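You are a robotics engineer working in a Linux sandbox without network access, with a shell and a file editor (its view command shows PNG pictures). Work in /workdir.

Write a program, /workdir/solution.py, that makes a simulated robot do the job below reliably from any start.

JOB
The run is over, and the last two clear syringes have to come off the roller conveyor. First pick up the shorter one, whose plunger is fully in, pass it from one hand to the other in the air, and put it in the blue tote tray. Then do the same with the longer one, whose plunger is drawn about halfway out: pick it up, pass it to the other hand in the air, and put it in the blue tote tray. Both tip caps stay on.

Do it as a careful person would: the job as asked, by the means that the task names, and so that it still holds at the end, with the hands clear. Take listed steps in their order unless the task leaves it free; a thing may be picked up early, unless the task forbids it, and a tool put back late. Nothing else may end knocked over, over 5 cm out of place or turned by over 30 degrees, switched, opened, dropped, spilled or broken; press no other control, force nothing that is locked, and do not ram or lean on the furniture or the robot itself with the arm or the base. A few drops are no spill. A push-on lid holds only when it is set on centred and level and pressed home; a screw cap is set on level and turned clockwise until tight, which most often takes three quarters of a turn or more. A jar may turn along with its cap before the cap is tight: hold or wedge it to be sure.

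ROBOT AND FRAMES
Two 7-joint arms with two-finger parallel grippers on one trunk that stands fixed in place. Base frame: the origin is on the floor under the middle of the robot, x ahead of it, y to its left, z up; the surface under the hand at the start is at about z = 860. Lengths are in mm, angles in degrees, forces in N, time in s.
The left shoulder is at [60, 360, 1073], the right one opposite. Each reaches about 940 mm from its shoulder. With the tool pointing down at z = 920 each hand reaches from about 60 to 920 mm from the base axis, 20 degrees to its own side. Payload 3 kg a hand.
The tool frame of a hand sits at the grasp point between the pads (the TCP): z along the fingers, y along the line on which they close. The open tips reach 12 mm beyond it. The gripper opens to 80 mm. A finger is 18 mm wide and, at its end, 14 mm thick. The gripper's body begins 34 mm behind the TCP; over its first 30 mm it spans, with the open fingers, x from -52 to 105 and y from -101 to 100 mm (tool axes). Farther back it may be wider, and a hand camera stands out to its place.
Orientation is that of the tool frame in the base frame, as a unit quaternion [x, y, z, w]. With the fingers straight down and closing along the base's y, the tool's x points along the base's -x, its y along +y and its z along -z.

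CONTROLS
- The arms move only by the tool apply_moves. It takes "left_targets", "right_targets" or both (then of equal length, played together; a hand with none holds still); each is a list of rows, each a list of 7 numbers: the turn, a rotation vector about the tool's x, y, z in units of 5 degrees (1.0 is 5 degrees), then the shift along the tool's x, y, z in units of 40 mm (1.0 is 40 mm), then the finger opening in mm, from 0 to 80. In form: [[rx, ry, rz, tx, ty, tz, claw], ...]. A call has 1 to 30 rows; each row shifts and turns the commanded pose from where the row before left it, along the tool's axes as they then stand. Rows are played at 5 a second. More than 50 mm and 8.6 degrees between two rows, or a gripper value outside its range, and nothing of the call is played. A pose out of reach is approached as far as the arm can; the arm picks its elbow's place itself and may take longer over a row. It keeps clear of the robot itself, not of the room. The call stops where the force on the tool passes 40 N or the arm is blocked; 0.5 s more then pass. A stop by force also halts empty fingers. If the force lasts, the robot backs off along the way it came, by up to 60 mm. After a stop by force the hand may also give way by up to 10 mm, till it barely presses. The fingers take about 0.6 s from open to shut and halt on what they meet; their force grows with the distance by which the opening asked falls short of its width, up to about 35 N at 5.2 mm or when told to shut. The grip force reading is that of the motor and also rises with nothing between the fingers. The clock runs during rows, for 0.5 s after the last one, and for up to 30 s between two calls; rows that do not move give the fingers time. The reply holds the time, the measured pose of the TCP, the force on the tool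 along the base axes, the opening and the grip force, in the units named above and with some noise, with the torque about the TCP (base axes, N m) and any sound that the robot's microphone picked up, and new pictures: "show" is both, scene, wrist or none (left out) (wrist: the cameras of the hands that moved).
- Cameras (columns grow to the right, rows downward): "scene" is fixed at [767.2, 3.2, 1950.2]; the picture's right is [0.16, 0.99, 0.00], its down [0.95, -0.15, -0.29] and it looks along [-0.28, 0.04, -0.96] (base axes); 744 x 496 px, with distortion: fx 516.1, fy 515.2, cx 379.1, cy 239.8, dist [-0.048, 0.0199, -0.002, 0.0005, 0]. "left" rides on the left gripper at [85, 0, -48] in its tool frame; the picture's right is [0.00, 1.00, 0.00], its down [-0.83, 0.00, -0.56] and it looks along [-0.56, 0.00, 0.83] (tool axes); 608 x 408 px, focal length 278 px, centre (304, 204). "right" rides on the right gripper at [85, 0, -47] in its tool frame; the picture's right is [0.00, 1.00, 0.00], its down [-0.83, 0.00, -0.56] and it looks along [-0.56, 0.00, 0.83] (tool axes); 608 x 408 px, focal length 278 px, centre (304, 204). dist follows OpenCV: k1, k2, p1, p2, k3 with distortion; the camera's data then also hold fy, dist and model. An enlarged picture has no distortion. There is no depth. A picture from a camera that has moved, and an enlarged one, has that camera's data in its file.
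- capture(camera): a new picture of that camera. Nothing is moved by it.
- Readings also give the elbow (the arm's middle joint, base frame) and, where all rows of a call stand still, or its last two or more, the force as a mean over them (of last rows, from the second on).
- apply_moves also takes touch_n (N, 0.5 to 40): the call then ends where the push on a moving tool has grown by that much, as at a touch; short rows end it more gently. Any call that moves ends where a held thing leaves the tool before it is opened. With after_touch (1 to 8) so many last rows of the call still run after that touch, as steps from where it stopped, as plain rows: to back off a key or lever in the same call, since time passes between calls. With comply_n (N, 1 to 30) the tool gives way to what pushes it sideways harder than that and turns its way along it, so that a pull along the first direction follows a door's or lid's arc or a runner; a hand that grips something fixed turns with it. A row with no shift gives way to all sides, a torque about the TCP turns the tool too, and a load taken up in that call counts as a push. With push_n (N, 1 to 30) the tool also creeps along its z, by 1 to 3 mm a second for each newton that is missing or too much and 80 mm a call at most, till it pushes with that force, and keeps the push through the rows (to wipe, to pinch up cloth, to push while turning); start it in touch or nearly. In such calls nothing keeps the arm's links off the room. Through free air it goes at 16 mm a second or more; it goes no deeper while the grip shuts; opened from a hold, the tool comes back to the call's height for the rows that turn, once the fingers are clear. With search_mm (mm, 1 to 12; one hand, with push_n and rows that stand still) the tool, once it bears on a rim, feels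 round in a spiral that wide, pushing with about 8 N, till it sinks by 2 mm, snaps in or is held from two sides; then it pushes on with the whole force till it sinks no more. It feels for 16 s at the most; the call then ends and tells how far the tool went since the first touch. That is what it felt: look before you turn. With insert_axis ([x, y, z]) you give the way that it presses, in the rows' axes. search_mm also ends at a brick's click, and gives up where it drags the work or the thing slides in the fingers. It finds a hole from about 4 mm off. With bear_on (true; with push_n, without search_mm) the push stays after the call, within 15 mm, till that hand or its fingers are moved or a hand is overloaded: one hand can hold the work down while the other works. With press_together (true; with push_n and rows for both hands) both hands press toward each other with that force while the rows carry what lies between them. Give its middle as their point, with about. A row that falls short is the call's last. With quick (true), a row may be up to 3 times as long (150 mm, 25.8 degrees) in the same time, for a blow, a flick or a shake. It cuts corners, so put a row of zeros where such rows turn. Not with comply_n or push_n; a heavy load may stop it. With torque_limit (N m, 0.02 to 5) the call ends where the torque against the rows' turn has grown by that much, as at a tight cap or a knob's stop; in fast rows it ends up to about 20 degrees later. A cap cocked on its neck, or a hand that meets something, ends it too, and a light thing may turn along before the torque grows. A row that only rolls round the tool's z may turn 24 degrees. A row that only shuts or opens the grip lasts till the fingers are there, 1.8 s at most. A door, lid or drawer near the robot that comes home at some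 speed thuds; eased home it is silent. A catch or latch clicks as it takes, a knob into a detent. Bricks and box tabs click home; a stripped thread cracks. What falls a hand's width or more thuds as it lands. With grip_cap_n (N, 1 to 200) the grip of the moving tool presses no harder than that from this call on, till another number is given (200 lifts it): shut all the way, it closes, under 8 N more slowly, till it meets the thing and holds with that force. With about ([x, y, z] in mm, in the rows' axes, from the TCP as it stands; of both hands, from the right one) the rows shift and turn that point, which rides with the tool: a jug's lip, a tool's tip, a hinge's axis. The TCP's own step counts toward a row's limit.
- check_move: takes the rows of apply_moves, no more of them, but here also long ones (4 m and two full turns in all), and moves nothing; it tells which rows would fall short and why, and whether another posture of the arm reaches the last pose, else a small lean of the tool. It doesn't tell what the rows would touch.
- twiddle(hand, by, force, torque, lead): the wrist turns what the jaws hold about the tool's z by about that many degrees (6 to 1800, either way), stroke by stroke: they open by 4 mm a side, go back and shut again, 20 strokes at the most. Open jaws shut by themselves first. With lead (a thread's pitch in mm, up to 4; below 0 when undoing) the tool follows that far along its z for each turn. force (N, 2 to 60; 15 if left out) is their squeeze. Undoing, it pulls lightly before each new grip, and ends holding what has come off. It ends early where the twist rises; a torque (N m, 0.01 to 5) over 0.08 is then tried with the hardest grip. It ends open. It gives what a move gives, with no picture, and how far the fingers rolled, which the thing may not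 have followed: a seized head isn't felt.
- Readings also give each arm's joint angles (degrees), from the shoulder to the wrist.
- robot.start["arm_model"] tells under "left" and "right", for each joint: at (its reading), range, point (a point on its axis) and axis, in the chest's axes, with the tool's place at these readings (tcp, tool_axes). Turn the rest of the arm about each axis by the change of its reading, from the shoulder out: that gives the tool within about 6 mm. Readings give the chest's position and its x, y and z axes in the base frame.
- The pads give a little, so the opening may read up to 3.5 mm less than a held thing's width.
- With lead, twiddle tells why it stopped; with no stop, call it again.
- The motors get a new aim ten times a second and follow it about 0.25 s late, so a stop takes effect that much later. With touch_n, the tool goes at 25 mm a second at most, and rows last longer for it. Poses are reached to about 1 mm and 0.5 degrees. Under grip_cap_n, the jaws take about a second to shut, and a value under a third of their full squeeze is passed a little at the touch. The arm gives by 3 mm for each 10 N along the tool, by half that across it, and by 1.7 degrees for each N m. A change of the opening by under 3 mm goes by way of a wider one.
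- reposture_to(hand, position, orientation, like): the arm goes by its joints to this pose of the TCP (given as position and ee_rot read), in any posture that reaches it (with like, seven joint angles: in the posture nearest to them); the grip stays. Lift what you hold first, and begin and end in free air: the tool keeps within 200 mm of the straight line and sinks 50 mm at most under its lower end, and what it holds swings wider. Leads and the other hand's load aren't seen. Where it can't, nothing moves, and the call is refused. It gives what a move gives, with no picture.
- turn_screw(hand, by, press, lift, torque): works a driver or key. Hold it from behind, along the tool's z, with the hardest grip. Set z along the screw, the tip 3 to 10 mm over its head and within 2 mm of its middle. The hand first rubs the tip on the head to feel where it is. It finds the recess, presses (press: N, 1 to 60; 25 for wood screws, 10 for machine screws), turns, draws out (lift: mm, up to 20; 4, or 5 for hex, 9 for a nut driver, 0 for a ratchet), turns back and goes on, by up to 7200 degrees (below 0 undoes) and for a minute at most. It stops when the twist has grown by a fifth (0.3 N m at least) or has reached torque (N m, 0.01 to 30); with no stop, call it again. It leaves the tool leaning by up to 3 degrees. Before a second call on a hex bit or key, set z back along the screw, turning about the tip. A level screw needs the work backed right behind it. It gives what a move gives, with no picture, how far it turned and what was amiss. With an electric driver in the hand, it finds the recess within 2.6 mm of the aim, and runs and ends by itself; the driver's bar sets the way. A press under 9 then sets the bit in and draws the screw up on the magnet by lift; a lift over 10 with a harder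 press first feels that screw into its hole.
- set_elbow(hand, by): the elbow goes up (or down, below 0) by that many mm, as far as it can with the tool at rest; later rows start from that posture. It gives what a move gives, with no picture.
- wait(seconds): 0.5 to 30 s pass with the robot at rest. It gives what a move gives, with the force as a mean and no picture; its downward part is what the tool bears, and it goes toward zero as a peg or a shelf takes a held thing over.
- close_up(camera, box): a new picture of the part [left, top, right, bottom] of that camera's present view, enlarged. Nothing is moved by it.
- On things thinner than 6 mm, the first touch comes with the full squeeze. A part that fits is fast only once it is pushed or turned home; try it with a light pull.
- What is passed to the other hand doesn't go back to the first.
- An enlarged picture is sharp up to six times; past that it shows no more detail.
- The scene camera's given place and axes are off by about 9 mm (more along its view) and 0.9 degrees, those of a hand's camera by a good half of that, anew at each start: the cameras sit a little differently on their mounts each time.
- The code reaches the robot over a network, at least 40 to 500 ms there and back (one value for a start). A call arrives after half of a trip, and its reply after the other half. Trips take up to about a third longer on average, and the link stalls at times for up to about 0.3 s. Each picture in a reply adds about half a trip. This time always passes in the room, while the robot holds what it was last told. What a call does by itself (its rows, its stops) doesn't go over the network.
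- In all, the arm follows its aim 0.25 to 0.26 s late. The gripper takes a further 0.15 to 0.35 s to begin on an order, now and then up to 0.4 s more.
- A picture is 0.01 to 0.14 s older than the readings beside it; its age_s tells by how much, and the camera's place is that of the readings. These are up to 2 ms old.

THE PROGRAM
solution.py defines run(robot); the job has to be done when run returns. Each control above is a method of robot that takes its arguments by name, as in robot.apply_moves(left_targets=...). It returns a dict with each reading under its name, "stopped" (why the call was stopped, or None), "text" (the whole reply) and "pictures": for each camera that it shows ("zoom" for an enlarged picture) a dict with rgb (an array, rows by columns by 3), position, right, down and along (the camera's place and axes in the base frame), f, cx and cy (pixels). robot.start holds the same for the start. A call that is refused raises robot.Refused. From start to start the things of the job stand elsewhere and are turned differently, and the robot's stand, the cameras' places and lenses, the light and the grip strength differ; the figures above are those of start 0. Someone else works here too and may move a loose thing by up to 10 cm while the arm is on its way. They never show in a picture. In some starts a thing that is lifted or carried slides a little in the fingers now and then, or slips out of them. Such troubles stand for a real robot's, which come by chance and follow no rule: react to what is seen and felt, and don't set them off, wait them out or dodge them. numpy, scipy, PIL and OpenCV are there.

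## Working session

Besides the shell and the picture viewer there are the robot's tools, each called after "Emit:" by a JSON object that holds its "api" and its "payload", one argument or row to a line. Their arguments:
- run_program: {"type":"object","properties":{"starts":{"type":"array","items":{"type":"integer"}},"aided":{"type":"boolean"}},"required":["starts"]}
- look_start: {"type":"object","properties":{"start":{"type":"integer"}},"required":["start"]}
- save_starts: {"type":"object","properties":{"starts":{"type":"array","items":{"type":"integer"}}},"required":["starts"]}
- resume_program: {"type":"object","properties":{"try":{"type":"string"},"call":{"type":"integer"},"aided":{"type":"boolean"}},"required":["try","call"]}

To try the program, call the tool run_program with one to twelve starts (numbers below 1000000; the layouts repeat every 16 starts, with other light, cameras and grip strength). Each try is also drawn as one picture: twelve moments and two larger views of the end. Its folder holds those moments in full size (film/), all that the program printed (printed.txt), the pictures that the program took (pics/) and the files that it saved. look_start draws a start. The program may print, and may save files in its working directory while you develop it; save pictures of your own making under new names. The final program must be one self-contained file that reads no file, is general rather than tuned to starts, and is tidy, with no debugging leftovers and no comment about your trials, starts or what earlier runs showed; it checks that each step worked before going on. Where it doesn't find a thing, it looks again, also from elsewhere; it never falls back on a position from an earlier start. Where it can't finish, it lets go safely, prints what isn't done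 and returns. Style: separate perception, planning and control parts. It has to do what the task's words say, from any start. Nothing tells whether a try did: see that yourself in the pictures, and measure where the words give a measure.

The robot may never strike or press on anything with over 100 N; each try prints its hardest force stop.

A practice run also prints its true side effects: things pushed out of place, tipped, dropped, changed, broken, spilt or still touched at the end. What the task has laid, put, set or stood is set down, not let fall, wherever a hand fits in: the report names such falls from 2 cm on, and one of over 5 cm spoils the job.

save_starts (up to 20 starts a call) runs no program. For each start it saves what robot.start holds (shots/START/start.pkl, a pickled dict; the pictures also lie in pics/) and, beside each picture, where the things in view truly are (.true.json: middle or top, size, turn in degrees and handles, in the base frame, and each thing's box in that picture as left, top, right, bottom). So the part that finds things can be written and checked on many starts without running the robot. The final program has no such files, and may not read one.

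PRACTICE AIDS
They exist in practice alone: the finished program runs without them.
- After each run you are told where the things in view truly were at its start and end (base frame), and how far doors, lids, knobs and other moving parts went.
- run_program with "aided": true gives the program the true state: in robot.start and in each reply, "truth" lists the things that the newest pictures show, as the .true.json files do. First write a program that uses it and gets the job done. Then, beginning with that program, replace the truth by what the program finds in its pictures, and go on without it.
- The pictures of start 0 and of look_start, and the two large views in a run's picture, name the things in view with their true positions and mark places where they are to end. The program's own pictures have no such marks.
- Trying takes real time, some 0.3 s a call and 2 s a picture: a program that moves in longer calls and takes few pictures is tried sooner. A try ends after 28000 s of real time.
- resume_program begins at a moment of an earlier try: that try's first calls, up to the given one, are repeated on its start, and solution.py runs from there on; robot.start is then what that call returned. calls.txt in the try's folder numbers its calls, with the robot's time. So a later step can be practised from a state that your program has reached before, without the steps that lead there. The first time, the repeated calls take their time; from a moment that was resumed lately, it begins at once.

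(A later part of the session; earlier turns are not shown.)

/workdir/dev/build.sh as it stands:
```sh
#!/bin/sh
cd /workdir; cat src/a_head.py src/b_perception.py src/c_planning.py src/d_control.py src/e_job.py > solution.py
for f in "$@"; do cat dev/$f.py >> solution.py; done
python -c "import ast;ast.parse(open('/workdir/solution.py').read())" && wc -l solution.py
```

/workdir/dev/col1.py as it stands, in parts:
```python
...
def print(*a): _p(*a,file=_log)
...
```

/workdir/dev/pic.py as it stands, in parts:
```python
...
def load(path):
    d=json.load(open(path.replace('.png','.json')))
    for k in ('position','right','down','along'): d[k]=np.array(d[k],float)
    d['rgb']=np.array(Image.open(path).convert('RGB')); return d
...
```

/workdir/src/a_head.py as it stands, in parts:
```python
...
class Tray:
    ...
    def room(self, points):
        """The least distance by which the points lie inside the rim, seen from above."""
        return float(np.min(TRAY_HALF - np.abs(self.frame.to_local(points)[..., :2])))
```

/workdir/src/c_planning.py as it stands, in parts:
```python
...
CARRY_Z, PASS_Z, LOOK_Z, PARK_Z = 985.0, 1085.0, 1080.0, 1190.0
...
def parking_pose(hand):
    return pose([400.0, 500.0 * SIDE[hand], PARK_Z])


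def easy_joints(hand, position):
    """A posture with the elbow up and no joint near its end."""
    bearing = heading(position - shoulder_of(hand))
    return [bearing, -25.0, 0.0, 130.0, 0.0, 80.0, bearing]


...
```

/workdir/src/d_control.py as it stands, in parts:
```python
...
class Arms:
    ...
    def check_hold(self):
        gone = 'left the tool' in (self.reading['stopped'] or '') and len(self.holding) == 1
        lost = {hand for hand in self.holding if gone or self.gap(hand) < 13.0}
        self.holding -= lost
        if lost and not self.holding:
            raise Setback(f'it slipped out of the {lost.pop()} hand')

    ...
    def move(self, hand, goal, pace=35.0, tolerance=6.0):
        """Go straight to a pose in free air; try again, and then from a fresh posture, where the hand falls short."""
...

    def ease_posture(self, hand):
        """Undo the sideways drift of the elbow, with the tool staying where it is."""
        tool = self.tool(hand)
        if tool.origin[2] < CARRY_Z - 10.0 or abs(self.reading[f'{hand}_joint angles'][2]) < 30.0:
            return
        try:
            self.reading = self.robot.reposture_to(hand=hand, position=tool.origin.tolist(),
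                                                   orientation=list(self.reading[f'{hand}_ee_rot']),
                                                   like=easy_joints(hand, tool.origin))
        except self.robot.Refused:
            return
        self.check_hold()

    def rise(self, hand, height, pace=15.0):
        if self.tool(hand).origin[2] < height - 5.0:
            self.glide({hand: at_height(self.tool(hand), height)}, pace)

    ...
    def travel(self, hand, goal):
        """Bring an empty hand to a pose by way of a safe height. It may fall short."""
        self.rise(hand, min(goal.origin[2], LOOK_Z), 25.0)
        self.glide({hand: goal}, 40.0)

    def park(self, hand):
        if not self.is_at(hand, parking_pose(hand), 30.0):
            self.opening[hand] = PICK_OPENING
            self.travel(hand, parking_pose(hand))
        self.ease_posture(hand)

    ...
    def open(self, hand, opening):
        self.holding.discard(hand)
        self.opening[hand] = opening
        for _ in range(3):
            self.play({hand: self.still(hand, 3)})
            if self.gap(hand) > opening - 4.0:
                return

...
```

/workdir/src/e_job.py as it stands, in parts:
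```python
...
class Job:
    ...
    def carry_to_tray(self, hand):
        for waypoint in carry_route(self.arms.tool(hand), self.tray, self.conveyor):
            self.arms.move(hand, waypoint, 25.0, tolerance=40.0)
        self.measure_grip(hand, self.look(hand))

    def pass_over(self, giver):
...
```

```bash
cd /workdir; ls runs/011_start12; cut -c1-190 runs/011_start12/log.txt | sed 's/ J\[[^]]*\]//' 
```

```text
calls.txt
film
film.png
log.txt
pics
printed.txt
r002.pkl
r004.pkl
r006.pkl
r015.pkl
r018.pkl
r028.pkl
r030.pkl
r036.pkl
r039.pkl
r041.pkl
r051.pkl
r054.pkl
r065.pkl
r067.pkl
r073.pkl
solution.py
1 apply l n15 t3.8 p[ 401.4  499.7 1190.7] g34.2 F[ 0.  -0.3  0.5]   
1 apply r n15 t3.8 p[ 400.1 -501.  1190.6] g34.0 F[0.1 1.7 1. ]   
2 apply l n1 t5.0 p[ 401.3  499.7 1190.7] g34.2 F[ 0.2  0.4 -0.3] {'show': 'wrist'}  
2 apply r n1 t5.0 p[ 400.2 -500.7 1190.6] g34.0 F[ 0.2 -0.8  0.4] {'show': 'wrist'}  
   truth at [735.0, -281.0, 890.0] 45.0 90
   truth tray [429.0, 172.0, 882.0] -142.0
   truth at [623.0, -394.0, 890.0] -135.0 90
   = calibrate_camera [[ 3.9  3.6 -1.2  0.   0.   0.2] 0.65]
   = calibrate_camera [[ 6.  -0.6  1.5  0.   0.   0.1] 0.70]
   = find_tray <T[422. 173. 905.] yaw129 q0.83>
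   = find_syringes [<[ 629.7 -400.9  877.5] yaw-46 d32 q0.67> <[ 741.9 -285.4  881. ] yaw-45 d0 q0.66>]
## transfer shorter
## locate shorter [right left] None
3 apply r n11 t16.0 p[ 730.7 -276.4 1016.6] g34.0 F[ 0.8 -1.3  0. ]   
4 apply r n1 t17.9 p[ 730.9 -275.2 1015.6] g34.0 F[-0.1  0.5 -0.6] {'show': 'wrist'}  
   truth at [735.0, -281.0, 890.0] 45.0 90
   truth tray [429.0, 172.0, 882.0] -142.0
   truth at [623.0, -394.0, 890.0] -135.0 90
   = find_syringes [<[ 622.5 -394.4  887.2] yaw-45 d34 q0.81> <[ 735.2 -281.   887.2] yaw-45 d0 q0.78>]
   = refit_lying <[ 734.9 -280.6  889.3] yaw-45 d0 q0.79>
## pick_up right <[ 734.9 -280.6  889.3] yaw-45 d0 q0.79>
5 apply r n5 t24.1 p[ 750.9 -295.6  924.4] g34.0 F[-0.5  0.   0.6]   
6 apply r n1 t25.3 p[ 750.7 -295.6  924. ] g34.0 F[0.  0.2 0.2] {'show': 'wrist'}  
   truth in [21.5 -0.9 34. ] 45.0 90
   truth tray [429.0, 172.0, 882.0] -142.0
   truth at [623.0, -394.0, 890.0] -135.0 90
   = refit_lying <[ 735.3 -280.2  889.5] yaw-45 d0 q0.90>
7 apply r n2 t27.0 p[ 750.9 -296.   910.2] g34.0 F[ 0.6 -0.4 -0.3]   
8 apply r n27 t30.2 p[ 751.5 -296.5  901.8] g34.0 F[-0.5  0.1  0.6] {'touch_n': 2.0} STOP stopped in row 11 (right hand): the force on the tool changed by as m
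9 apply r n3 t33.4 p[ 751.2 -297.   902. ] g17.7 F[ 0.5 -1.   1. ] {'grip_cap_n': 4.0}  
10 apply r n4 t35.1 p[ 751.8 -296.8  914.3] g17.7 F[-0.2  0.4  0.1]   
11 apply r n3 t36.7 p[ 762.4 -285.5  914.8] g17.7 F[ 0.2 -0.4 -0.1]   
12 apply r n11 t39.9 p[ 762.7 -286.   898. ] g17.7 F[-0.7  0.4  5. ]   
13 apply r n3 t41.9 p[ 762.9 -286.   898. ] g17.1 F[ 0.2 -0.2  4.2] {'grip_cap_n': 200.0}  
14 apply r n9 t44.6 p[ 762.5 -286.   984.2] g17.1 F[-0.1 -0.4  0.8]   
15 apply r n1 t45.8 p[ 762.5 -286.1  984.1] g17.1 F[ 0.2  0.  -0.5] {'show': 'wrist'}  
   truth in [23.8  0.2  0.1] 44.0 90
   truth tray [429.0, 172.0, 882.0] -142.0
   truth at [623.0, -394.0, 890.0] -135.0 90
   = refit_held <F[23.2  0.7  1.1] ax[-57.3  -0.4   1. ]>
16 apply r n2 t47.4 p[ 769.4 -251.2  983.9] g17.1 F[ 0.2 -0.2  0.3]   
17 apply r n22 t52.7 p[430.3 172.2 987.3] g17.1 F[ 0.8  0.1 -0.2]   
18 apply r n1 t53.9 p[430.  172.2 987.2] g17.1 F[ 0.4 -0.5 -0.6] {'show': 'wrist'}  
   truth in [23.  -0.3  0.2] 90.0 90
   truth tray [429.0, 172.0, 882.0] -142.0
   truth at [623.0, -394.0, 890.0] -135.0 90
   = refit_held <F[23.3  0.3  1.5] ax[-57.3  -0.4   1. ]>
## pass_over right
19 apply r n14 t57.9 p[ 447.5  174.7 1085.4] g17.1 F[-0.2 -0.1 -1.2]   
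20 apply l n14 t61.7 p[ 411.2  307.2 1086.4] g45.4 F[-0.4  0.   0.7]   
21 apply l n4 t63.4 p[ 413.   216.3 1082.9] g45.4 F[-0.6  0.8 -0.7]   
22 apply l n5 t65.3 p[ 412.7  176.1 1086. ] g45.4 F[-0.1  0.3  0.1]   
23 apply l n3 t67.4 p[ 412.6  176.2 1085.6] g17.1 F[ 0.1 -0.1  0.1] {'grip_cap_n': 200.0}  
24 apply r n3 t69.4 p[ 447.4  174.1 1084.5] g45.2 F[ 0.5 -0.1  0.3]   
25 apply r n6 t71.5 p[ 447.4   64.3 1085.2] g45.2 F[-0.1  0.2 -1.7]   
26 apply r n15 t75.4 p[ 398.8 -501.6 1189.8] g34.0 F[-0.2  0.5  0.3]   
## lay_down left
27 apply l n17 t79.7 p[ 388.2  217.  1078.6] g17.1 F[ 0.4 -0.3  0. ]   
28 apply l n1 t80.8 p[ 387.7  217.3 1078.8] g17.1 F[ 0.6 -0.4 -0.4] {'show': 'wrist'}  
   truth in [-11.    0.5   2.8] -142.0 89
   truth tray [429.0, 172.0, 882.0] -142.0
   truth at [623.0, -394.0, 890.0] -135.0 90
   = find_tray <T[423.6 171.9 905. ] yaw128 q0.60>
   = refit_held <F[-11.   -0.8   4.6] ax[-57.3  -0.    0. ]>
   = slot_pose <F[400.2 156.4 876. ] ax[-35.   45.3   0. ]>
29 apply l n8 t84.0 p[400.9 155.1 948.1] g16.9 F[0.1 0.1 0.1]   
30 apply l n1 t85.1 p[401.3 155.5 948.2] g16.9 F[0.4 0.4 0.5] {'show': 'wrist'}  
   truth in [-10.8   0.1   3.2] -142.0 89
   truth tray [429.0, 172.0, 882.0] -142.0
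   truth at [623.0, -394.0, 890.0] -135.0 90
   = tray_is_at True
31 apply l n19 t90.1 p[400.1 157.2 890.5] g16.9 F[ 0.2 -0.2 -0.6] {'touch_n': 2.5}  
32 apply l n25 t93.2 p[399.8 157.3 881.4] g16.9 F[-0.9  0.2  0.2] {'touch_n': 2.0} STOP stopped in row 10 (left hand): the force on the tool changed by as much
33 apply l n3 t95.0 p[399.8 157.3 881.4] g27.9 F[0.6 0.  0.5]   
34 apply l n9 t97.8 p[399.6 157.1 986.2] g27.9 F[ 0.1 -0.1  0.1]   
35 apply l n5 t99.7 p[ 390.3  215.3 1078. ] g27.9 F[ 0.   0.  -0.3]   
36 apply l n1 t100.8 p[ 390.3  215.3 1078.1] g27.9 F[ 0.2 -0.1 -0.2] {'show': 'wrist'}  
   truth at [406.0, 149.0, 875.0] -141.0 93
   truth tray [429.0, 172.0, 882.0] -142.0
   truth at [623.0, -394.0, 890.0] -135.0 90
   = find_tray <T[426.7 174.5 905. ] yaw128 q0.64>
   = refit_lying <[401.7 152.2 879.1] yaw-53 d1 q0.91>
## transfer longer
## locate longer [right left] None
37 apply l n9 t104.6 p[ 400.9  500.1 1187.5] g33.9 F[-0.8 -0.9  0.7]   
38 apply r n8 t107.8 p[ 613.9 -385.  1021.4] g34.0 F[ 0.  -0.4 -1.3]   
39 apply r n1 t109.8 p[ 615.1 -384.  1021.2] g34.0 F[ 0.4  0.5 -0.2] {'show': 'wrist'}  
   truth at [406.0, 149.0, 875.0] -141.0 93
   truth tray [429.0, 172.0, 882.0] -142.0
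   truth at [623.0, -394.0, 890.0] -135.0 90
   = find_syringes [<[ 623.4 -393.4  888.5] yaw-45 d34 q0.80>]
   = refit_lying <[ 623.2 -392.9  890.4] yaw-45 d33 q0.81>
## pick_up right <[ 623.2 -392.9  890.4] yaw-45 d33 q0.81>
40 apply r n6 t117.2 p[ 636.5 -408.5  927. ] g34.0 F[0.1 0.6 0.9]   
41 apply r n1 t118.3 p[ 636.4 -408.1  926.6] g34.0 F[ 0.4 -0.5  0. ] {'show': 'wrist'}  
   truth at [406.0, 149.0, 875.0] -141.0 93
   truth tray [429.0, 172.0, 882.0] -142.0
   truth in [19.5  0.4 36.6] -135.0 90
   = refit_lying <[ 624.2 -393.7  889. ] yaw-45 d34 q0.91>
42 apply r n3 t120.2 p[ 639.6 -411.4  910.3] g34.0 F[-0.4 -0.9 -0.6]   
43 apply r n1 t121.4 p[ 639.8 -409.2  908.9] g34.0 F[ 0.  -0.2  1.3]   
44 apply r n26 t124.2 p[ 640.1 -407.6  901.8] g34.1 F[-0.2  0.1  0.5] {'touch_n': 2.0} STOP stopped in row 9 (right hand): the force on the tool changed by as 
45 apply r n3 t127.4 p[ 639.6 -409.1  902.7] g17.7 F[-3.3 -2.6  1.3] {'grip_cap_n': 4.0}  
46 apply r n4 t129.1 p[ 639.4 -408.6  913.8] g17.7 F[-0.5 -0.1  0.5]   
47 apply r n3 t130.7 p[ 651.7 -397.2  916.1] g17.7 F[0.1 0.3 0.9]   
48 apply r n11 t133.8 p[ 651.2 -398.6  900.5] g17.8 F[-1.1  0.   6. ]   
49 apply r n3 t135.8 p[ 651.6 -398.7  900.4] g16.8 F[-2.3  0.3  7.2] {'grip_cap_n': 200.0}  
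50 apply r n9 t138.6 p[ 651.6 -398.3  982.6] g17.0 F[ 0.4 -0.2  0.2]   
51 apply r n1 t139.7 p[ 651.6 -398.4  982.8] g17.0 F[ 0.1  0.3 -0.5] {'show': 'wrist'}  
   truth at [406.0, 149.0, 875.0] -141.0 93
   truth tray [429.0, 172.0, 882.0] -142.0
   truth in [21.9 -0.3  3.7] -136.0 90
   = refit_held <F[21.5  0.7  4.6] ax[-57.3  -0.3   0.6]>
52 apply r n8 t142.7 p[ 772.7 -248.6  984.2] g17.0 F[ 0.  -0.7  0.2]   
53 apply r n22 t148.0 p[428.5 172.7 988.5] g17.0 F[ 0.6 -0.8 -0.6]   
54 apply r n1 t149.1 p[428.3 172.8 988.6] g17.0 F[-0.5  0.5  0.4] {'show': 'wrist'}  
   truth at [406.0, 149.0, 875.0] -141.0 93
   truth tray [429.0, 172.0, 882.0] -142.0
   truth in [21.3  0.2  3.6] -90.0 90
   = refit_held <F[20.9  0.1  5.4] ax[-57.3  -0.4  -0.6]>
## pass_over right
55 apply r n14 t153.9 p[ 447.1  173.1 1083.1] g17.0 F[ 0.   0.2 -0.3]   
56 apply l n14 t157.6 p[ 413.4  311.1 1082.5] g44.9 F[ 0.  -0.3  0.1]   
57 apply l n4 t159.3 p[ 413.5  218.6 1084. ] g44.9 F[0.4 0.  0.3]   
58 apply l n5 t161.2 p[ 413.1  179.4 1082.6] g44.9 F[0.3 0.2 0.4]   
59 apply l n3 t163.1 p[ 413.1  179.4 1083.1] g17.0 F[-0.6  0.1  3.1] {'grip_cap_n': 200.0}  
60 apply r n3 t165.1 p[ 446.9  173.  1083.8] g45.0 F[-0.2  0.9 -0.7]   
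61 apply r n6 t167.9 p[ 447.5   62.9 1085.5] g45.0 F[-0.1 -0.5 -0.3]   
62 apply r n15 t171.1 p[ 416.4 -315.8 1153.1] g33.7 F[-1.  -0.3  0. ]  STOP stopped in row 12 (right hand): the arm was blocked (upper arm on something 
63 repos r n0 t177.4 p[ 416.6 -315.6 1153.4] g33.7 F[-0.4  0.4  0.6] {'hand': 'right'}  
## lay_down left
64 apply l n16 t181.5 p[ 428.4  246.8 1080.4] g17.0 F[-0.4 -0.2  0.5]   
65 apply l n1 t182.6 p[ 428.1  245.9 1080.4] g17.0 F[0.3 0.1 0.2] {'show': 'wrist'}  
   truth at [406.0, 149.0, 875.0] -141.0 93
   truth tray [429.0, 172.0, 882.0] -142.0
   truth in [-12.7   0.2   2.4] 38.0 91
   = find_tray <T[423.9 172.8 905. ] yaw128 q0.64>
   = refit_held <F[-9.6 -0.8  3.1] ax[-57.3  -0.4  -0.2]>
   = refit_lying <[402.2 153.7 880.4] yaw-53 d1 q0.92>
   = slot_pose <F[435.3 203.8 876. ] ax[-35.1  45.3   0. ]>
66 apply l n8 t186.0 p[434.7 204.9 945.8] g17.0 F[0.2 0.7 0.2]   
67 apply l n1 t187.0 p[434.8 205.  946.1] g17.0 F[1.1 0.2 0.6] {'show': 'wrist'}  
   truth at [406.0, 149.0, 875.0] -141.0 93
   truth tray [429.0, 172.0, 882.0] -142.0
   truth in [-12.3  -0.5   3.1] 38.0 91
   = tray_is_at True
68 apply l n19 t192.1 p[436.3 202.6 893.3] g17.0 F[-0.8  0.5 -0.1] {'touch_n': 2.5}  
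69 apply l n28 t196.2 p[436.8 203.6 879.4] g17.0 F[0.5 0.2 0.1] {'touch_n': 2.0} STOP stopped in row 16 (left hand): the force on the tool changed by as much a
70 apply l n3 t198.1 p[435.8 203.4 879.3] g28.0 F[ 0.2 -0.2  0.3]   
71 apply l n9 t200.8 p[436.3 203.6 985.3] g28.0 F[-0.5  1.  -0.2]   
72 apply l n5 t202.8 p[ 425.9  243.4 1079.1] g28.0 F[ 0.3  0.  -0.1]   
73 apply l n1 t203.9 p[ 426.   243.3 1078.9] g28.0 F[-0.2  0.6 -0.1] {'show': 'wrist'}  
   truth at [406.0, 149.0, 875.0] -141.0 93
   truth tray [429.0, 172.0, 882.0] -142.0
   truth at [444.0, 195.0, 875.0] 38.0 92
   = find_tray <T[427.  173.8 905. ] yaw129 q0.65>
   = refit_lying <[439.8 197.6 878.5] yaw-52 d32 q0.93>
## finish
74 apply l n9 t207.4 p[ 400.3  502.  1190.6] g33.8 F[ 1.  -0.1  0.2]   
75 apply r n5 t209.4 p[ 398.3 -500.  1190.2] g33.7 F[-0.3  0.4  0.4]   
```

```bash
cd /workdir; grep -n "blocked" runs/*/log.txt | cut -c1-420; sed -n '/^5[3-9] /p;/^6[0-4] /p;/^2[3-6] /p;/^1[6-9] /p' runs/011_start12/log.txt | cut -c1-200; cat runs/011_start12/printed.txt; grep -n "^6[123]" runs/011_start12/calls.txt | cut -c1-600
```

```text
runs/011_start12/log.txt:129:62 apply r n15 t171.1 p[ 416.4 -315.8 1153.1] g33.7 F[-1.  -0.3  0. ] J[-125   59  132  144  -13   72   25]  STOP stopped in row 12 (right hand): the arm was blocked (upper arm on something outside); the commanded pose is now the measured one 
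runs/011_start15/log.txt:134:65 apply r n16 t163.2 p[ 407.2 -411.2 1173.8] g34.3 F[-0.5  0.4  0.2] J[-122   65  132  136  -30   91   27]  STOP stopped in row 15 (right hand): the arm was blocked (upper arm on something outside); the commanded pose is now the measured one 
16 apply r n2 t47.4 p[ 769.4 -251.2  983.9] g17.1 F[ 0.2 -0.2  0.3] J[ 20  36 -14  81   9  65  50]   
17 apply r n22 t52.7 p[430.3 172.2 987.3] g17.1 F[ 0.8  0.1 -0.2] J[ 50  22   6 102  -2  57  57]   
18 apply r n1 t53.9 p[430.  172.2 987.2] g17.1 F[ 0.4 -0.5 -0.6] J[ 50  22   6 102  -2  57  57] {'show': 'wrist'}  
19 apply r n14 t57.9 p[ 447.5  174.7 1085.4] g17.1 F[-0.2 -0.1 -1.2] J[ 21  12  25 124 122  57 -56]   
23 apply l n3 t67.4 p[ 412.6  176.2 1085.6] g17.1 F[ 0.1 -0.1  0.1] J[ 31 -20 -33 158  83  81 -50] {'grip_cap_n': 200.0}  
24 apply r n3 t69.4 p[ 447.4  174.1 1084.5] g45.2 F[ 0.5 -0.1  0.3] J[ 20  12  25 124 122  57 -56]   
25 apply r n6 t71.5 p[ 447.4   64.3 1085.2] g45.2 F[-0.1  0.2 -1.7] J[ 13   0  20 138 116  69 -53]   
26 apply r n15 t75.4 p[ 398.8 -501.6 1189.8] g34.0 F[-0.2  0.5  0.3] J[-23 -35   0 135   0  80 -23]   
53 apply r n22 t148.0 p[428.5 172.7 988.5] g17.0 F[ 0.6 -0.8 -0.6] J[ 22  26  38 101 -18  59  67]   
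54 apply r n1 t149.1 p[428.3 172.8 988.6] g17.0 F[-0.5  0.5  0.4] J[ 22  26  38 101 -18  59  67] {'show': 'wrist'}  
55 apply r n14 t153.9 p[ 447.1  173.1 1083.1] g17.0 F[ 0.   0.2 -0.3] J[-26  88  91 131   1 -15   1]   
56 apply l n14 t157.6 p[ 413.4  311.1 1082.5] g44.9 F[ 0.  -0.3  0.1] J[ 21 -13 -48 150  64 100 -51]   
57 apply l n4 t159.3 p[ 413.5  218.6 1084. ] g44.9 F[0.4 0.  0.3] J[ 26 -18 -38 156  75  88 -50]   
58 apply l n5 t161.2 p[ 413.1  179.4 1082.6] g44.9 F[0.3 0.2 0.4] J[ 30 -18 -33 157  81  84 -50]   
59 apply l n3 t163.1 p[ 413.1  179.4 1083.1] g17.0 F[-0.6  0.1  3.1] J[ 30 -18 -33 157  81  84 -50] {'grip_cap_n': 200.0}  
60 apply r n3 t165.1 p[ 446.9  173.  1083.8] g45.0 F[-0.2  0.9 -0.7] J[-26  89  91 131   1 -15   1]   
61 apply r n6 t167.9 p[ 447.5   62.9 1085.5] g45.0 F[-0.1 -0.5 -0.3] J[-47  89  91 146   0  -8   2]   
62 apply r n15 t171.1 p[ 416.4 -315.8 1153.1] g33.7 F[-1.  -0.3  0. ] J[-125   59  132  144  -13   72   25]  STOP stopped in row 12 (right hand): the arm was blocked (upper arm on something outside); 
63 repos r n0 t177.4 p[ 416.6 -315.6 1153.4] g33.7 F[-0.4  0.4  0.6] J[ 16 -38 -19 144  19  73  -4] {'hand': 'right'}  
64 apply l n16 t181.5 p[ 428.4  246.8 1080.4] g17.0 F[-0.4 -0.2  0.5] J[ 24 -30  -7 146  -4  63 -32]   
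The shorter syringe is in the tray.
The longer syringe is in the tray.
61:61 167.9 s apply_moves
62:62 171.1 s apply_moves
63:63 177.4 s reposture_to
```

View /workdir/runs/011_start12/film.png

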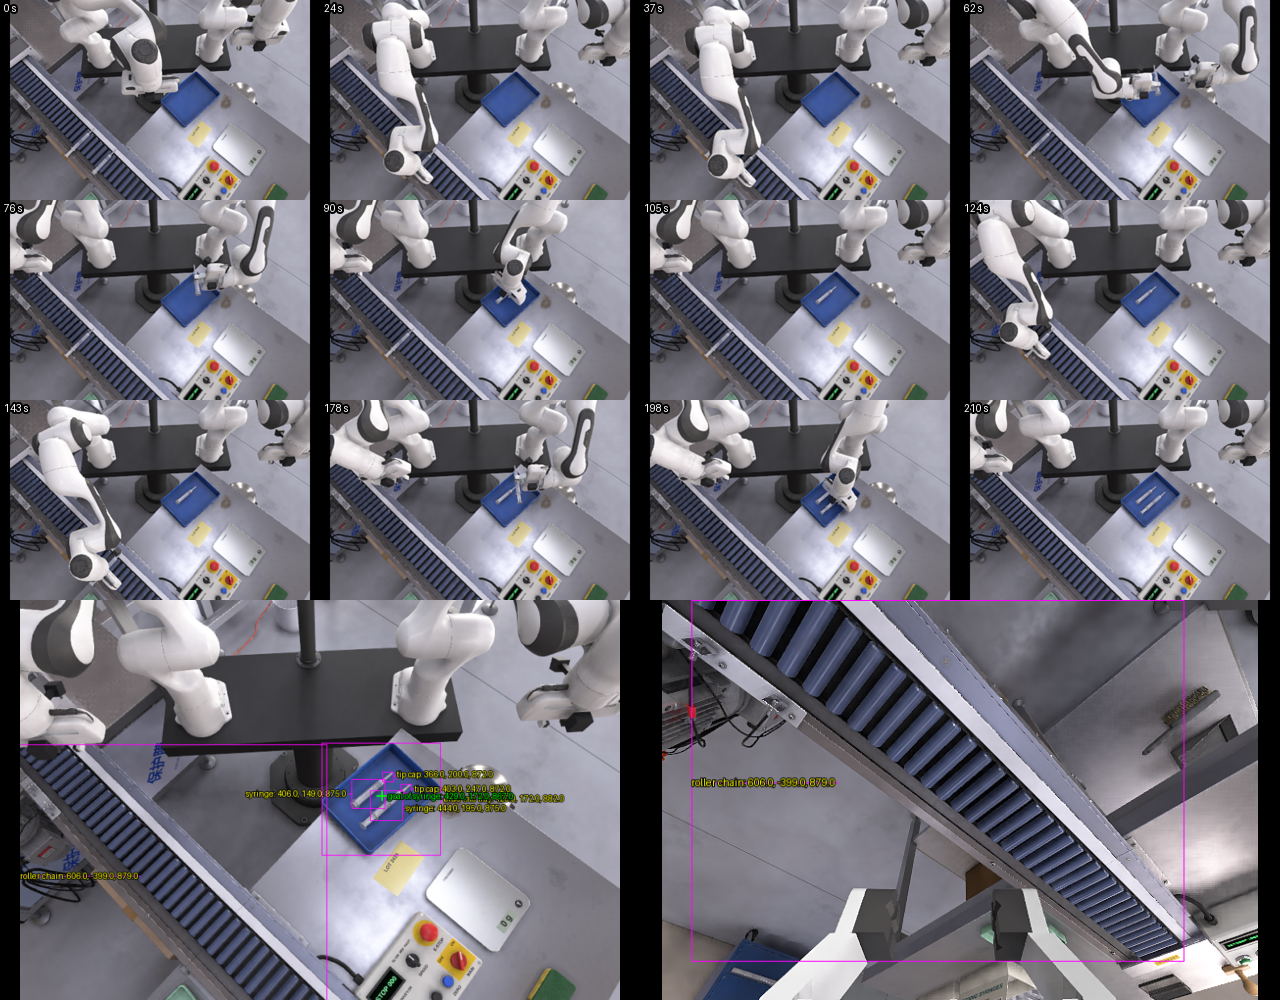

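```bash
cd /workdir; for d in runs/010* runs/011*; do echo == $d; python - $d <<'E'
import sys,re
L=open(sys.argv[1]+'/log.txt').read().split('\n')
calls=[(i,l) for i,l in enumerate(L) if re.match(r'\d+ (apply|repos)',l)]
def s(l):
    m=re.match(r'(\d+) (\w+) (\w) \S+ \S+ p(\[[^]]*\]).*?J(\[[^]]*\])',l); return f"{m[1]}{m[3]} {' '.join(m[4].split())} {' '.join(m[5].split())}"
for i,l in enumerate(L):
    if l.startswith('## pass_over'):
        b=[c for j,c in calls if j<i][-1]; a=[c for j,c in calls if j>i][:9]
        print('  ',s(b),'->',s(a[0]),'| taker',s(a[1]),s(a[3]))
E
done; python - <<'E'
import pickle
s=pickle.load(open('/workdir/shots/0/start.pkl','rb'))
import pprint; pprint.pprint(s['arm_model']['right'],width=200); print(s.keys())
E
```

```text
== runs/010_start13
   16r [ 727.9 -322.2 983.3] [ 2 26 1 96 0 58 48] -> 17r [ 753. -269.7 985.1] [ 6 31 2 87 -1 62 53] | taker 18r [599.7 -53.7 985.1] [ 16 18 15 108 -6 55 33] 20r [ 616.7 -54.3 1084.7] [-15 19 29 117 92 75 -45]
   53r [ 615.3 -435.7 982. ] [-22 8 14 122 -2 50 39] -> 54r [ 750.6 -271.8 983.2] [ -6 32 16 88 -10 62 58] | taker 55r [599.6 -60. 985.8] [ 0 20 31 109 -12 55 37] 57r [ 616.5 -59.6 1085.5] [-43 30 62 118 81 62 -44]
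== runs/010_start6
   16r [ 335.7 -689.2 982.2] [-37 -13 -13 147 -4 46 42] -> 17r [ 392.5 -669.3 986.7] [-33 -9 -10 143 -2 47 48] | taker 18r [ 441. -198.4 982.8] [ 8 -16 15 150 6 46 18] 20r [ 457.2 -202.8 1084.3] [ 19 -9 -27 149 82 92 -51]
   52r [ 178.8 -693.9 982.7] [-48 -29 -24 160 -16 48 31] -> 53r [ 393.5 -673.8 987.2] [-32 -9 -11 142 -3 47 48] | taker 54r [ 447. -200.3 984.7] [ 8 -16 14 149 5 46 19] 56r [ 459.6 -200.4 1085.9] [ 19 -9 -26 148 82 92 -50]
== runs/011_start12
   18r [430. 172.2 987.2] [ 50 22 6 102 -2 57 57] -> 19r [ 447.5 174.7 1085.4] [ 21 12 25 124 122 57 -56] | taker 20l [ 411.2 307.2 1086.4] [ 20 -15 -46 152 65 97 -50] 22l [ 412.7 176.1 1086. ] [ 31 -21 -33 158 83 81 -50]
   54r [428.3 172.8 988.6] [ 22 26 38 101 -18 59 67] -> 55r [ 447.1 173.1 1083.1] [-26 88 91 131 1 -15 1] | taker 56l [ 413.4 311.1 1082.5] [ 21 -13 -48 150 64 100 -51] 58l [ 413.1 179.4 1082.6] [ 30 -18 -33 157 81 84 -50]
== runs/011_start15
   18r [431.2 202.3 984.4] [55 26 2 95 -1 58 57] -> 19r [ 446.4 200.7 1084.1] [ 17 16 32 120 124 52 -58] | taker 20l [ 408.9 334.9 1085.3] [ -3 -10 -28 149 64 105 -52] 22l [ 413.2 243.7 1083.9] [ 3 -15 -19 156 76 95 -51]
   56r [429.6 197.4 986.2] [ 24 31 38 96 -21 61 69] -> 57r [ 445.3 203.1 1085.1] [-21 86 87 126 -16 -16 18] | taker 58l [ 408.3 335.7 1083.2] [ -6 -10 -26 149 64 105 -53] 60l [ 411. 243.7 1084.8] [ 1 -16 -17 156 76 96 -51]
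== runs/011_start21
   18r [430.8 177.8 986.6] [ 52 23 4 100 -2 57 56] -> 19r [ 447.5 179.7 1083.8] [ 24 12 22 123 123 57 -56] | taker 20l [ 412.2 315.1 1084.6] [ 0 -11 -28 150 66 103 -52] 22l [ 414.7 184.3 1083.5] [ 10 -16 -15 157 84 90 -51]
   53r [431.4 183.5 985.9] [ 22 29 39 98 -21 60 68] -> 54r [ 447.4 181.4 1085.4] [-25 86 88 130 -10 -16 13] | taker 55l [ 411.5 313.2 1084.6] [ -2 -10 -26 150 67 104 -52] 57l [ 412.5 184.1 1085.6] [ 8 -17 -13 158 85 90 -50]
== runs/011_start30
   18r [431.1 182.4 984.8] [52 24 4 99 -2 57 57] -> 19r [ 445. 178.5 1084.4] [ 18 12 28 124 123 56 -57] | taker 20l [ 410.4 310.6 1084.9] [ 27 -19 -53 152 63 94 -49] 22l [ 411.9 179.6 1084.7] [ 35 -22 -38 158 82 80 -50]
   55r [430.5 179.8 988.2] [ 22 28 39 99 -20 60 68] -> 56r [ 446.3 180.2 1083.9] [-25 88 89 130 -9 -15 10] | taker 57l [ 414.1 313. 1082.4] [ 19 -13 -46 150 64 100 -51] 59l [ 413.7 184. 1084.7] [ 27 -19 -32 157 81 85 -50]
{'at': [29.92, 10.9, 5.76, 91.41, -1.11, 77.76, 35.81],
 'axis': [[0.0, 0.0, 1.0], [-0.4987, 0.8668, 0.0], [0.1638, 0.0943, 0.982], [-0.5816, 0.8132, 0.019], [0.7925, 0.5718, -0.2122], [-0.5851, 0.811, 0.0001], [-0.0001, 0.0, -1.0]],
 'point': [[60.0, -360.0, 0.0], [60.0, -360.0, 0.0], [111.8, -330.2, 310.3], [177.5, -282.8, 294.8], [497.0, -54.3, 293.9], [497.0, -54.3, 293.9], [568.3, -2.9, 186.9]],
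 'range': [[-164.0, 164.0], [-99.0, 99.0], [-164.0, 164.0], [6.0, 174.0], [-164.0, 164.0], [-33.0, 179.0], [-209.0, 119.0]],
 'slides': [False, False, False, False, False, False, False],
 'tcp': [568.3, -2.9, 86.9],
 'tool_axes': [[-1.0, 0.0001, 0.0001], [0.0001, 1.0, 0.0], [-0.0001, 0.0, -1.0]]}
dict_keys(['stopped', 'text', 'clock', 'left_position', 'left_ee_rot', 'left_contact_force', 'left_moment', 'left_finger_gap', 'left_grasp_force', 'left_joint angles', 'left_elbow', 'right_position', 'right_ee_rot', 'right_contact_force', 'right_moment', 'right_finger_gap', 'right_grasp_force', 'right_joint angles', 'right_elbow', 'chest position', 'chest axes', 'pictures', 'arm_model'])
```

```bash
cd /workdir; for d in runs/011*; do echo == $d; grep -E "truth in|refit_held|^##|!!|STOP|HEARD" $d/log.txt | grep -v "touch_n" | cut -c1-110 | awk '/truth in/{t=$0;next} /refit_held/{print t " | " $0; next} /^## (pick|pass|lay)/{print substr($0,1,20)} /!!|STOP|HEARD/{print}'; done
```

```text
== runs/011_start12
## pick_up right <[ 
   truth in [23.8  0.2  0.1] 44.0 90 |    = refit_held <F[23.2  0.7  1.1] ax[-57.3  -0.4   1. ]>
   truth in [23.  -0.3  0.2] 90.0 90 |    = refit_held <F[23.3  0.3  1.5] ax[-57.3  -0.4   1. ]>
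## pass_over right
## lay_down left
   truth in [-11.    0.5   2.8] -142.0 89 |    = refit_held <F[-11.   -0.8   4.6] ax[-57.3  -0.    0. ]>
## pick_up right <[ 
   truth in [21.9 -0.3  3.7] -136.0 90 |    = refit_held <F[21.5  0.7  4.6] ax[-57.3  -0.3   0.6]>
   truth in [21.3  0.2  3.6] -90.0 90 |    = refit_held <F[20.9  0.1  5.4] ax[-57.3  -0.4  -0.6]>
## pass_over right
## lay_down left
   truth in [-12.7   0.2   2.4] 38.0 91 |    = refit_held <F[-9.6 -0.8  3.1] ax[-57.3  -0.4  -0.2]>
== runs/011_start15
## pick_up right <[ 
   truth in [22.1  0.   0. ] 45.0 90 |    = refit_held <F[22.5  0.7  1.2] ax[-57.3  -0.5   2.1]>
   truth in [22.2 -0.3  0.3] 90.0 90 |    = refit_held <F[22.2  0.   2.2] ax[-57.3  -0.6   1.7]>
## pass_over right
## lay_down left
   truth in [-12.5  -0.5   2.8] -128.0 89 |    = refit_held <F[-12.7  -0.1   0.9] ax[-57.3   0.6   0.2]>
## pick_up right <[ 
   truth in [21.   0.3  0.4] -135.0 90 |    = refit_held <F[21.   0.6  1.4] ax[-57.3  -0.5   1.7]>
   truth in [20.6 -0.3  0.2] -90.0 90 |    = refit_held <F[21.   0.6  1.4] ax[-57.3  -0.5   1.7]>
## pass_over right
## lay_down left
   truth in [-12.1   0.1   3.2] 53.0 89 |    = refit_held <F[-9.3 -0.   3.6] ax[-57.3   0.3   1.7]>
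== runs/011_start21
## pick_up right <[ 
   truth in [24.5  0.3  1.3] 45.0 90 |    = refit_held <F[23.3  0.3  2.1] ax[-57.3   0.1   1. ]>
   truth in [24.8  0.2  3.6] 90.0 90 |    = refit_held <F[23.7  0.1  4.6] ax[-57.3  -0.1   0.7]>
## pass_over right
## lay_down left
   truth in [-7.4  0.1  1.4] -100.0 89 |    = refit_held <F[-9.2 -0.1  0.6] ax[-57.3  -0.2  -0.1]>
## pick_up right <[ 
   truth in [22.8  0.4 -0.7] -135.0 90 |    = refit_held <F[21.6  0.4  0.9] ax[-57.3  -0.1   1.2]>
   truth in [23.4  0.5 -1.2] -90.0 90 |    = refit_held <F[21.6  0.4  0.9] ax[-57.3  -0.1   1.2]>
## pass_over right
## lay_down left
   truth in [-11.3   0.3   0.7] 81.0 89 |    = refit_held <F[-11.6  -0.4   6.5] ax[-57.2   0.2   2.5]>
== runs/011_start30
## pick_up right <[ 
   truth in [23.5 -0.   0. ] 45.0 90 |    = refit_held <F[23.5  0.9  1. ] ax[-57.3  -0.8   0.9]>
   truth in [24.1 -0.5 -0.2] 90.0 90 |    = refit_held <F[24.   0.6  1.1] ax[-57.3  -0.8   0.9]>
## pass_over right
## lay_down left
   truth in [-9.   0.3  1.9] -92.0 89 |    = refit_held <F[-9.1 -0.   2.8] ax[-57.2   0.7  -2.8]>
## pick_up right <[ 
   truth in [23.7  0.6 -0. ] -136.0 90 |    = refit_held <F[22.8  0.9  2.4] ax[-57.3  -0.9  -0.2]>
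   truth in [23.5  0.1  0.2] -90.0 90 |    = refit_held <F[22.8  0.9  2.4] ax[-57.3  -0.9  -0.2]>
## pass_over right
## lay_down left
   truth in [-11.3   0.3   3.9] 89.0 90 |    = refit_held <F[-11.1  -0.    5.5] ax[-57.2   0.5  -3.2]>
```

```bash
cd /workdir; grep -l "left the tool" -r runs --include=*.txt | head -20; grep -rh "left the tool" runs --include=*.txt | cut -c1-330 | head -8; ls dev; cat dev/tp.py; python - <<'E'
import json,glob
for s in range(16):
    t=json.load(open(f'/workdir/shots/{s}/pics/000_scene.true.json')) if glob.glob(f'/workdir/shots/{s}/pics/000_scene.true.json') else None
    if s==0: print(json.dumps(t)[:1500])
E
```

```text
runs/006_start8/printed.txt
runs/005_start0/printed.txt
right err [1.6 2.7 2.1] [-0.16 -0.41 -0.08] stopped in row 15 (right hand): the held thing left the tool; the commanded pose is now the measured one [2.1, 1.8, 15.4, 134.4, 102.9, 77.4, -47.8] gap 0.0 elbow [146.7, -335.9, 1386.0] t 51.1
left err [-0.9  0.1  0.7] [-0.16  0.16  0.  ] stopped in row 15 (right hand): the held thing left the tool; the commanded pose is now the measured one [43.9, -7.2, -34.9, 143.7, 93.9, 80.8, -48.4] gap 34.8 elbow [112.1, 375.7, 1393.9] t 51.1
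      TEXT ['heard: thud, thud', 'stopped in row 15 (right hand): the held thing left the tool; the commanded pose is now the measured one']
right err [ 107.1 -370.4  -59.4] [ 63.33 -26.75  26.06] stopped in row 6 (right hand): the held thing left the tool; the commanded pose is now the measured one [-14.6, -1.4, 17.6, 127.8, 30.0, 48.3, 20.0] gap 0.0 elbow [136.8, -353.2, 1390.9] t 47.3
left err [-8.2 97.2 38. ] [-67.51   0.26   0.09] stopped in row 6 (right hand): the held thing left the tool; the commanded pose is now the measured one [7.3, -29.4, -9.3, 139.1, 18.9, 71.4, -7.4] gap 34.9 elbow [-22.9, 384.0, 1389.1] t 47.3
      TEXT ['heard: thud, thud, thud, thud', 'stopped in row 6 (right hand): the held thing left the tool; the commanded pose is now the measured one']
aided1.py
aided2.py
aided3.py
build.sh
cal.pkl
col1.py
fing.pkl
fing.py
fing2.pkl
fing2.py
handeye.py
he.pkl
hook.py
lib0.py
mont.py
pic.py
short.py
t1.py
t2.py
t3.py
t4.py
t5.py
t6.py
t7.py
t8.py
tp.py
import pickle,json,time,glob,sys
exec(open('/workdir/src/a_head.py').read()+open('/workdir/src/b_perception.py').read())
np.set_printoptions(precision=1,suppress=True,linewidth=170)
from PIL import Image
def pic(path):
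    d=json.load(open(path.replace('.png','.json'))); d['rgb']=np.array(Image.open(path).convert('RGB')); return d
def truth(s):
    T=[]
    for f in ('scene','left','right'): T+=json.load(open(f'/workdir/shots/{s%16}/pics/000_{f}.true.json'))['things']
    tr=[t for t in T if t['name']=='blue tote tray'][0]
    sy=sorted({tuple(t['centre']) for t in T if t['name']=='syringe'},key=lambda c:-c[0])
    return tr,[np.array(c) for c in sy],(-90 if s%16==6 else -45)
def draw(view,rgb,sy,k=2):
    im=cv2.resize(np.ascontiguousarray(rgb),None,fx=k,fy=k,interpolation=cv2.INTER_CUBIC)
    for s in sy:
        if isinstance(s,Tray):
            P=s.frame.to_parent(np.array([[1,1,0],[1,-1,0],[-1,-1,0],[-1,1,0]])*[*TRAY_HALF,0]); 
            cv2.polylines(im,[np.round((view.project(P)+.5)*k).astype(np.int32)],True,(0,255,0),1); continue
        f=Frame(s.frame.origin,facing(view,s.frame.origin,s.frame.axes))
        for p in view.project(f.to_parent(SYRINGE_EDGES[:,:3])): cv2.circle(im,tuple(np.round((p+.5)*k-.5).astype(int)),1,(255,0,0),-1)
        p=view.project(s.point(STOPPER_IN+s.drawn)); cv2.putText(im,'%.2f %d'%(s.quality,s.drawn),tuple(np.round(p*k+[14,0]).astype(int)),0,.5,(255,255,0),1)
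    return im
{"time_s": 0.0, "things": [{"name": "syringe", "centre": [735.0, -281.0, 890.0], "size": [27.0, 27.0, 118.0], "yaw": 45.0, "tilt": 90, "foot_top_z": [872.0, 909.0], "box": [219, 377, 260, 427]}, {"name": "blue tote tray", "centre": [479.0, 257.0, 883.0], "size": [190.0, 270.0, 45.0], "yaw": 58.0, "tilt": 0, "foot_top_z": [860.0, 905.0], "box": [417, 167, 541, 310]}, {"name": "syringe", "centre": [623.0, -394.0, 890.0], "size": [27.0, 27.0, 118.0], "yaw": -135.0, "tilt": 90, "foot_top_z": [877.0, 904.0], "box": [159, 331, 201, 379]}, {"name": "batch card", "centre": [658.0, 162.0, 860.0], "size": [127.0, 76.0, 0.0], "yaw": 139.0, "tilt": 0, "foot_top_z": [860.0, 860.0], "box": [421, 292, 481, 363]}, {"name": "tip cap", "centre": [688.0, -234.0, 891.0], "size": [9.0, 8.0, 37.0], "yaw": 45.0, "tilt": 90, "foot_top_z": [885.0, 897.0], "box": [255, 363, 270, 380]}, {"name": "conveyor emergency stop", "centre": [786.0, 232.0, 951.0], "handles": [[786.0, 232.0, 958.0]], "moves": "slides", "axis": [0.0, 0.0, -1.0], "now": 0.0, "shut_open": [0.0, 8.0], "box": [496, 371, 519, 393]}, {"name": "speed dial", "centre": [844.0, 193.0, 933.0], "handles": [[844.0, 193.0, 940.0]], "moves": "turns", "axis": [0.0, 0.0, -1.0], "pivot": [844.0, 193.0, 922.0], "now": 50.0, "shut_open": [0.0, 100.0], "box": [482, 408, 501, 424]}, {"name": "syringe plunger", "centre": [750.0, -296.0, 890.0], "handles": [[781.0, -327.0, 890.0]], "moves": "slides", "axis": [0.71, -0.71, 0.0], "now": -0.0, "shut_open": 
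```

```bash
cd /workdir; python - <<'E'
import re
p='src/d_control.py'; s=open(p).read()
old=s[s.index('    def ease_posture'):s.index('    def rise')]
new='''    def raise_elbow(self, hand):
        """Undo the sideways drift of the elbow, so that it stays clear of the room."""
        if abs(self.reading[f'{hand}_joint angles'][2]) > 12.0:
            self.reading = self.robot.set_elbow(hand=hand, by=300.0)
            self.check_hold()

    def ease_posture(self, hand):
        """Bring the joints back from the ends of their ranges, if the tool is in free air."""
        tool = self.tool(hand)
        if tool.origin[2] < CARRY_Z - 10.0:
            return
        try:
            self.reading = self.robot.reposture_to(hand=hand, position=tool.origin.tolist(),
                                                   orientation=list(self.reading[f'{hand}_ee_rot']),
                                                   like=easy_joints(hand, tool.origin))
        except self.robot.Refused:
            return
        self.check_hold()

'''
s=s.replace(old,new)
s=s.replace('''            self.travel(hand, parking_pose(hand))
        self.ease_posture(hand)''','''            self.travel(hand, parking_pose(hand))
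            self.raise_elbow(hand)''')
s=s.replace('''        self.rise(hand, min(goal.origin[2], LOOK_Z), 25.0)
''','''        self.rise(hand, min(goal.origin[2], LOOK_Z), 25.0)
        self.raise_elbow(hand)
''')
open(p,'w').write(s)
p='src/e_job.py'; s=open(p).read()
s=s.replace('''            self.arms.move(hand, waypoint, 25.0, tolerance=40.0)
''','''            self.arms.move(hand, waypoint, 25.0, tolerance=40.0)
        self.arms.raise_elbow(hand)
''')
open(p,'w').write(s)
E
sed -i "s/J{np.round(r\[h+'_joint angles'\]).astype(int)}\"/J{np.round(r[h+'_joint angles']).astype(int)} E{np.round(r[h+'_elbow']).astype(int)}\"/" dev/hook.py; dev/build.sh hook
```

```text
1142 solution.py
```

Emit:
{"api": "run_program", "payload": {
  "starts": [12,15]
}}

```text
start 12: the program ran to its end; ended at 228 s after 92 calls; force stops 0; side effects: none; picture: runs/012_start12/film.png
truly, at the start (base frame, mm): syringe middle [735.0, -281.0, 890.0], turned 45.0 degrees; blue tote tray middle [429.0, 172.0, 882.0], turned -142.0 degrees; syringe middle [623.0, -394.0, 890.0], turned -135.0 degrees; tip cap middle [688.0, -234.0, 891.0], turned 45.0 degrees; batch card middle [619.0, 202.0, 860.0], turned 139.0 degrees; tip cap middle [577.0, -347.0, 890.0], turned -135.0 degrees; conveyor emergency stop middle [786.0, 232.0, 951.0], slid to 0.0 (shut 0.0, open 8.0)
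truly, at the end (base frame, mm): syringe middle [409.0, 146.0, 875.0], turned -141.0 degrees; blue tote tray middle [429.0, 172.0, 882.0], turned -142.0 degrees; syringe middle [447.0, 199.0, 875.0], turned 38.0 degrees; roller chain middle [606.0, -399.0, 879.0], slid to -0.0 (shut -4.0, open 36.0); tip cap middle [405.0, 250.0, 872.0], turned 38.0 degrees; tip cap middle [368.0, 198.0, 872.0], turned -141.0 degrees
truly, parts that move: conveyor emergency stop slides from 0 (shut) to 8 (open) mm: 0 at the start, 0 to 0 on the way, 0 at the end; roller chain slides from -4 (shut) to 36 (open) mm: -0 at the start, -0 to -0 on the way, -0 at the end; syringe plunger slides from 0 (shut) to 66 (open) mm: 35 at the start, -0 to 35 on the way, 0 at the end; speed dial turns from 0 (shut) to 100 (open) degrees: 50 at the start, 50 to 50 on the way, 50 at the end; line main switch turns from 0 (shut) to 90 (open) degrees: 90 at the start, 90 to 90 on the way, 90 at the end; kitchen scale tare button slides from 0 (shut) to 2 (open) mm: -0 at the start, -0 to -0 on the way, -0 at the end
The shorter syringe is in the tray.
The longer syringe is in the tray.

start 15: the program ran to its end; ended at 221 s after 88 calls; force stops 0; side effects: none; picture: runs/012_start15/film.png
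truly, at the start (base frame, mm): syringe middle [735.0, -281.0, 890.0], turned 45.0 degrees; blue tote tray middle [361.0, 269.0, 882.0], turned -127.0 degrees; syringe middle [623.0, -394.0, 890.0], turned -135.0 degrees; batch card middle [602.0, 218.0, 860.0], turned 139.0 degrees; conveyor emergency stop middle [786.0, 232.0, 951.0], slid to 0.0 (shut 0.0, open 8.0); speed dial middle [844.0, 193.0, 933.0], turned to 50.0 degrees (shut 0.0, open 100.0); line main switch middle [851.0, 297.0, 932.0], turned to 90.0 degrees (shut 0.0, open 90.0); tip cap middle [688.0, -234.0, 891.0], turned 45.0 degrees; kitchen scale tare button middle [733.0, 485.0, 879.0], slid to -0.0 (shut 0.0, open 2.0); kitchen scale middle [711.0, 385.0, 869.0], turned 135.0 degrees; counter zero button middle [892.0, 264.0, 929.0], slid to -0.0 (shut 0.0, open 4.0); jog button middle [922.0, 235.0, 929.0], slid to -0.0 (shut 0.0, open 4.0)
truly, at the end (base frame, mm): syringe middle [349.0, 243.0, 875.0], turned -125.0 degrees; blue tote tray middle [361.0, 269.0, 882.0], turned -127.0 degrees; syringe middle [375.0, 301.0, 875.0], turned 53.0 degrees; tip cap middle [321.0, 340.0, 872.0], turned 53.0 degrees; roller chain middle [606.0, -399.0, 879.0], slid to -0.0 (shut -4.0, open 36.0); syringe plunger middle [420.0, 268.0, 878.0], slid to 35.0 (shut 0.0, open 66.0); tip cap middle [296.0, 282.0, 872.0], turned -125.0 degrees; syringe plunger middle [366.0, 230.0, 876.0], slid to 0.0 (shut 0.0, open 66.0)
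truly, parts that move: conveyor emergency stop slides from 0 (shut) to 8 (open) mm: 0 at the start, 0 to 0 on the way, 0 at the end; speed dial turns from 0 (shut) to 100 (open) degrees: 50 at the start, 50 to 50 on the way, 50 at the end; line main switch turns from 0 (shut) to 90 (open) degrees: 90 at the start, 90 to 90 on the way, 90 at the end; kitchen scale tare button slides from 0 (shut) to 2 (open) mm: -0 at the start, -0 to -0 on the way, -0 at the end; counter zero button slides from 0 (shut) to 4 (open) mm: -0 at the start, -0 to -0 on the way, -0 at the end; jog button slides from 0 (shut) to 4 (open) mm: -0 at the start, -0 to -0 on the way, -0 at the end; roller chain slides from -4 (shut) to 36 (open) mm: -0 at the start, -0 to -0 on the way, -0 at the end; syringe plunger slides from 0 (shut) to 66 (open) mm: 35 at the start, -0 to 35 on the way, 0 at the end
The shorter syringe is in the tray.
The longer syringe is in the tray.
```

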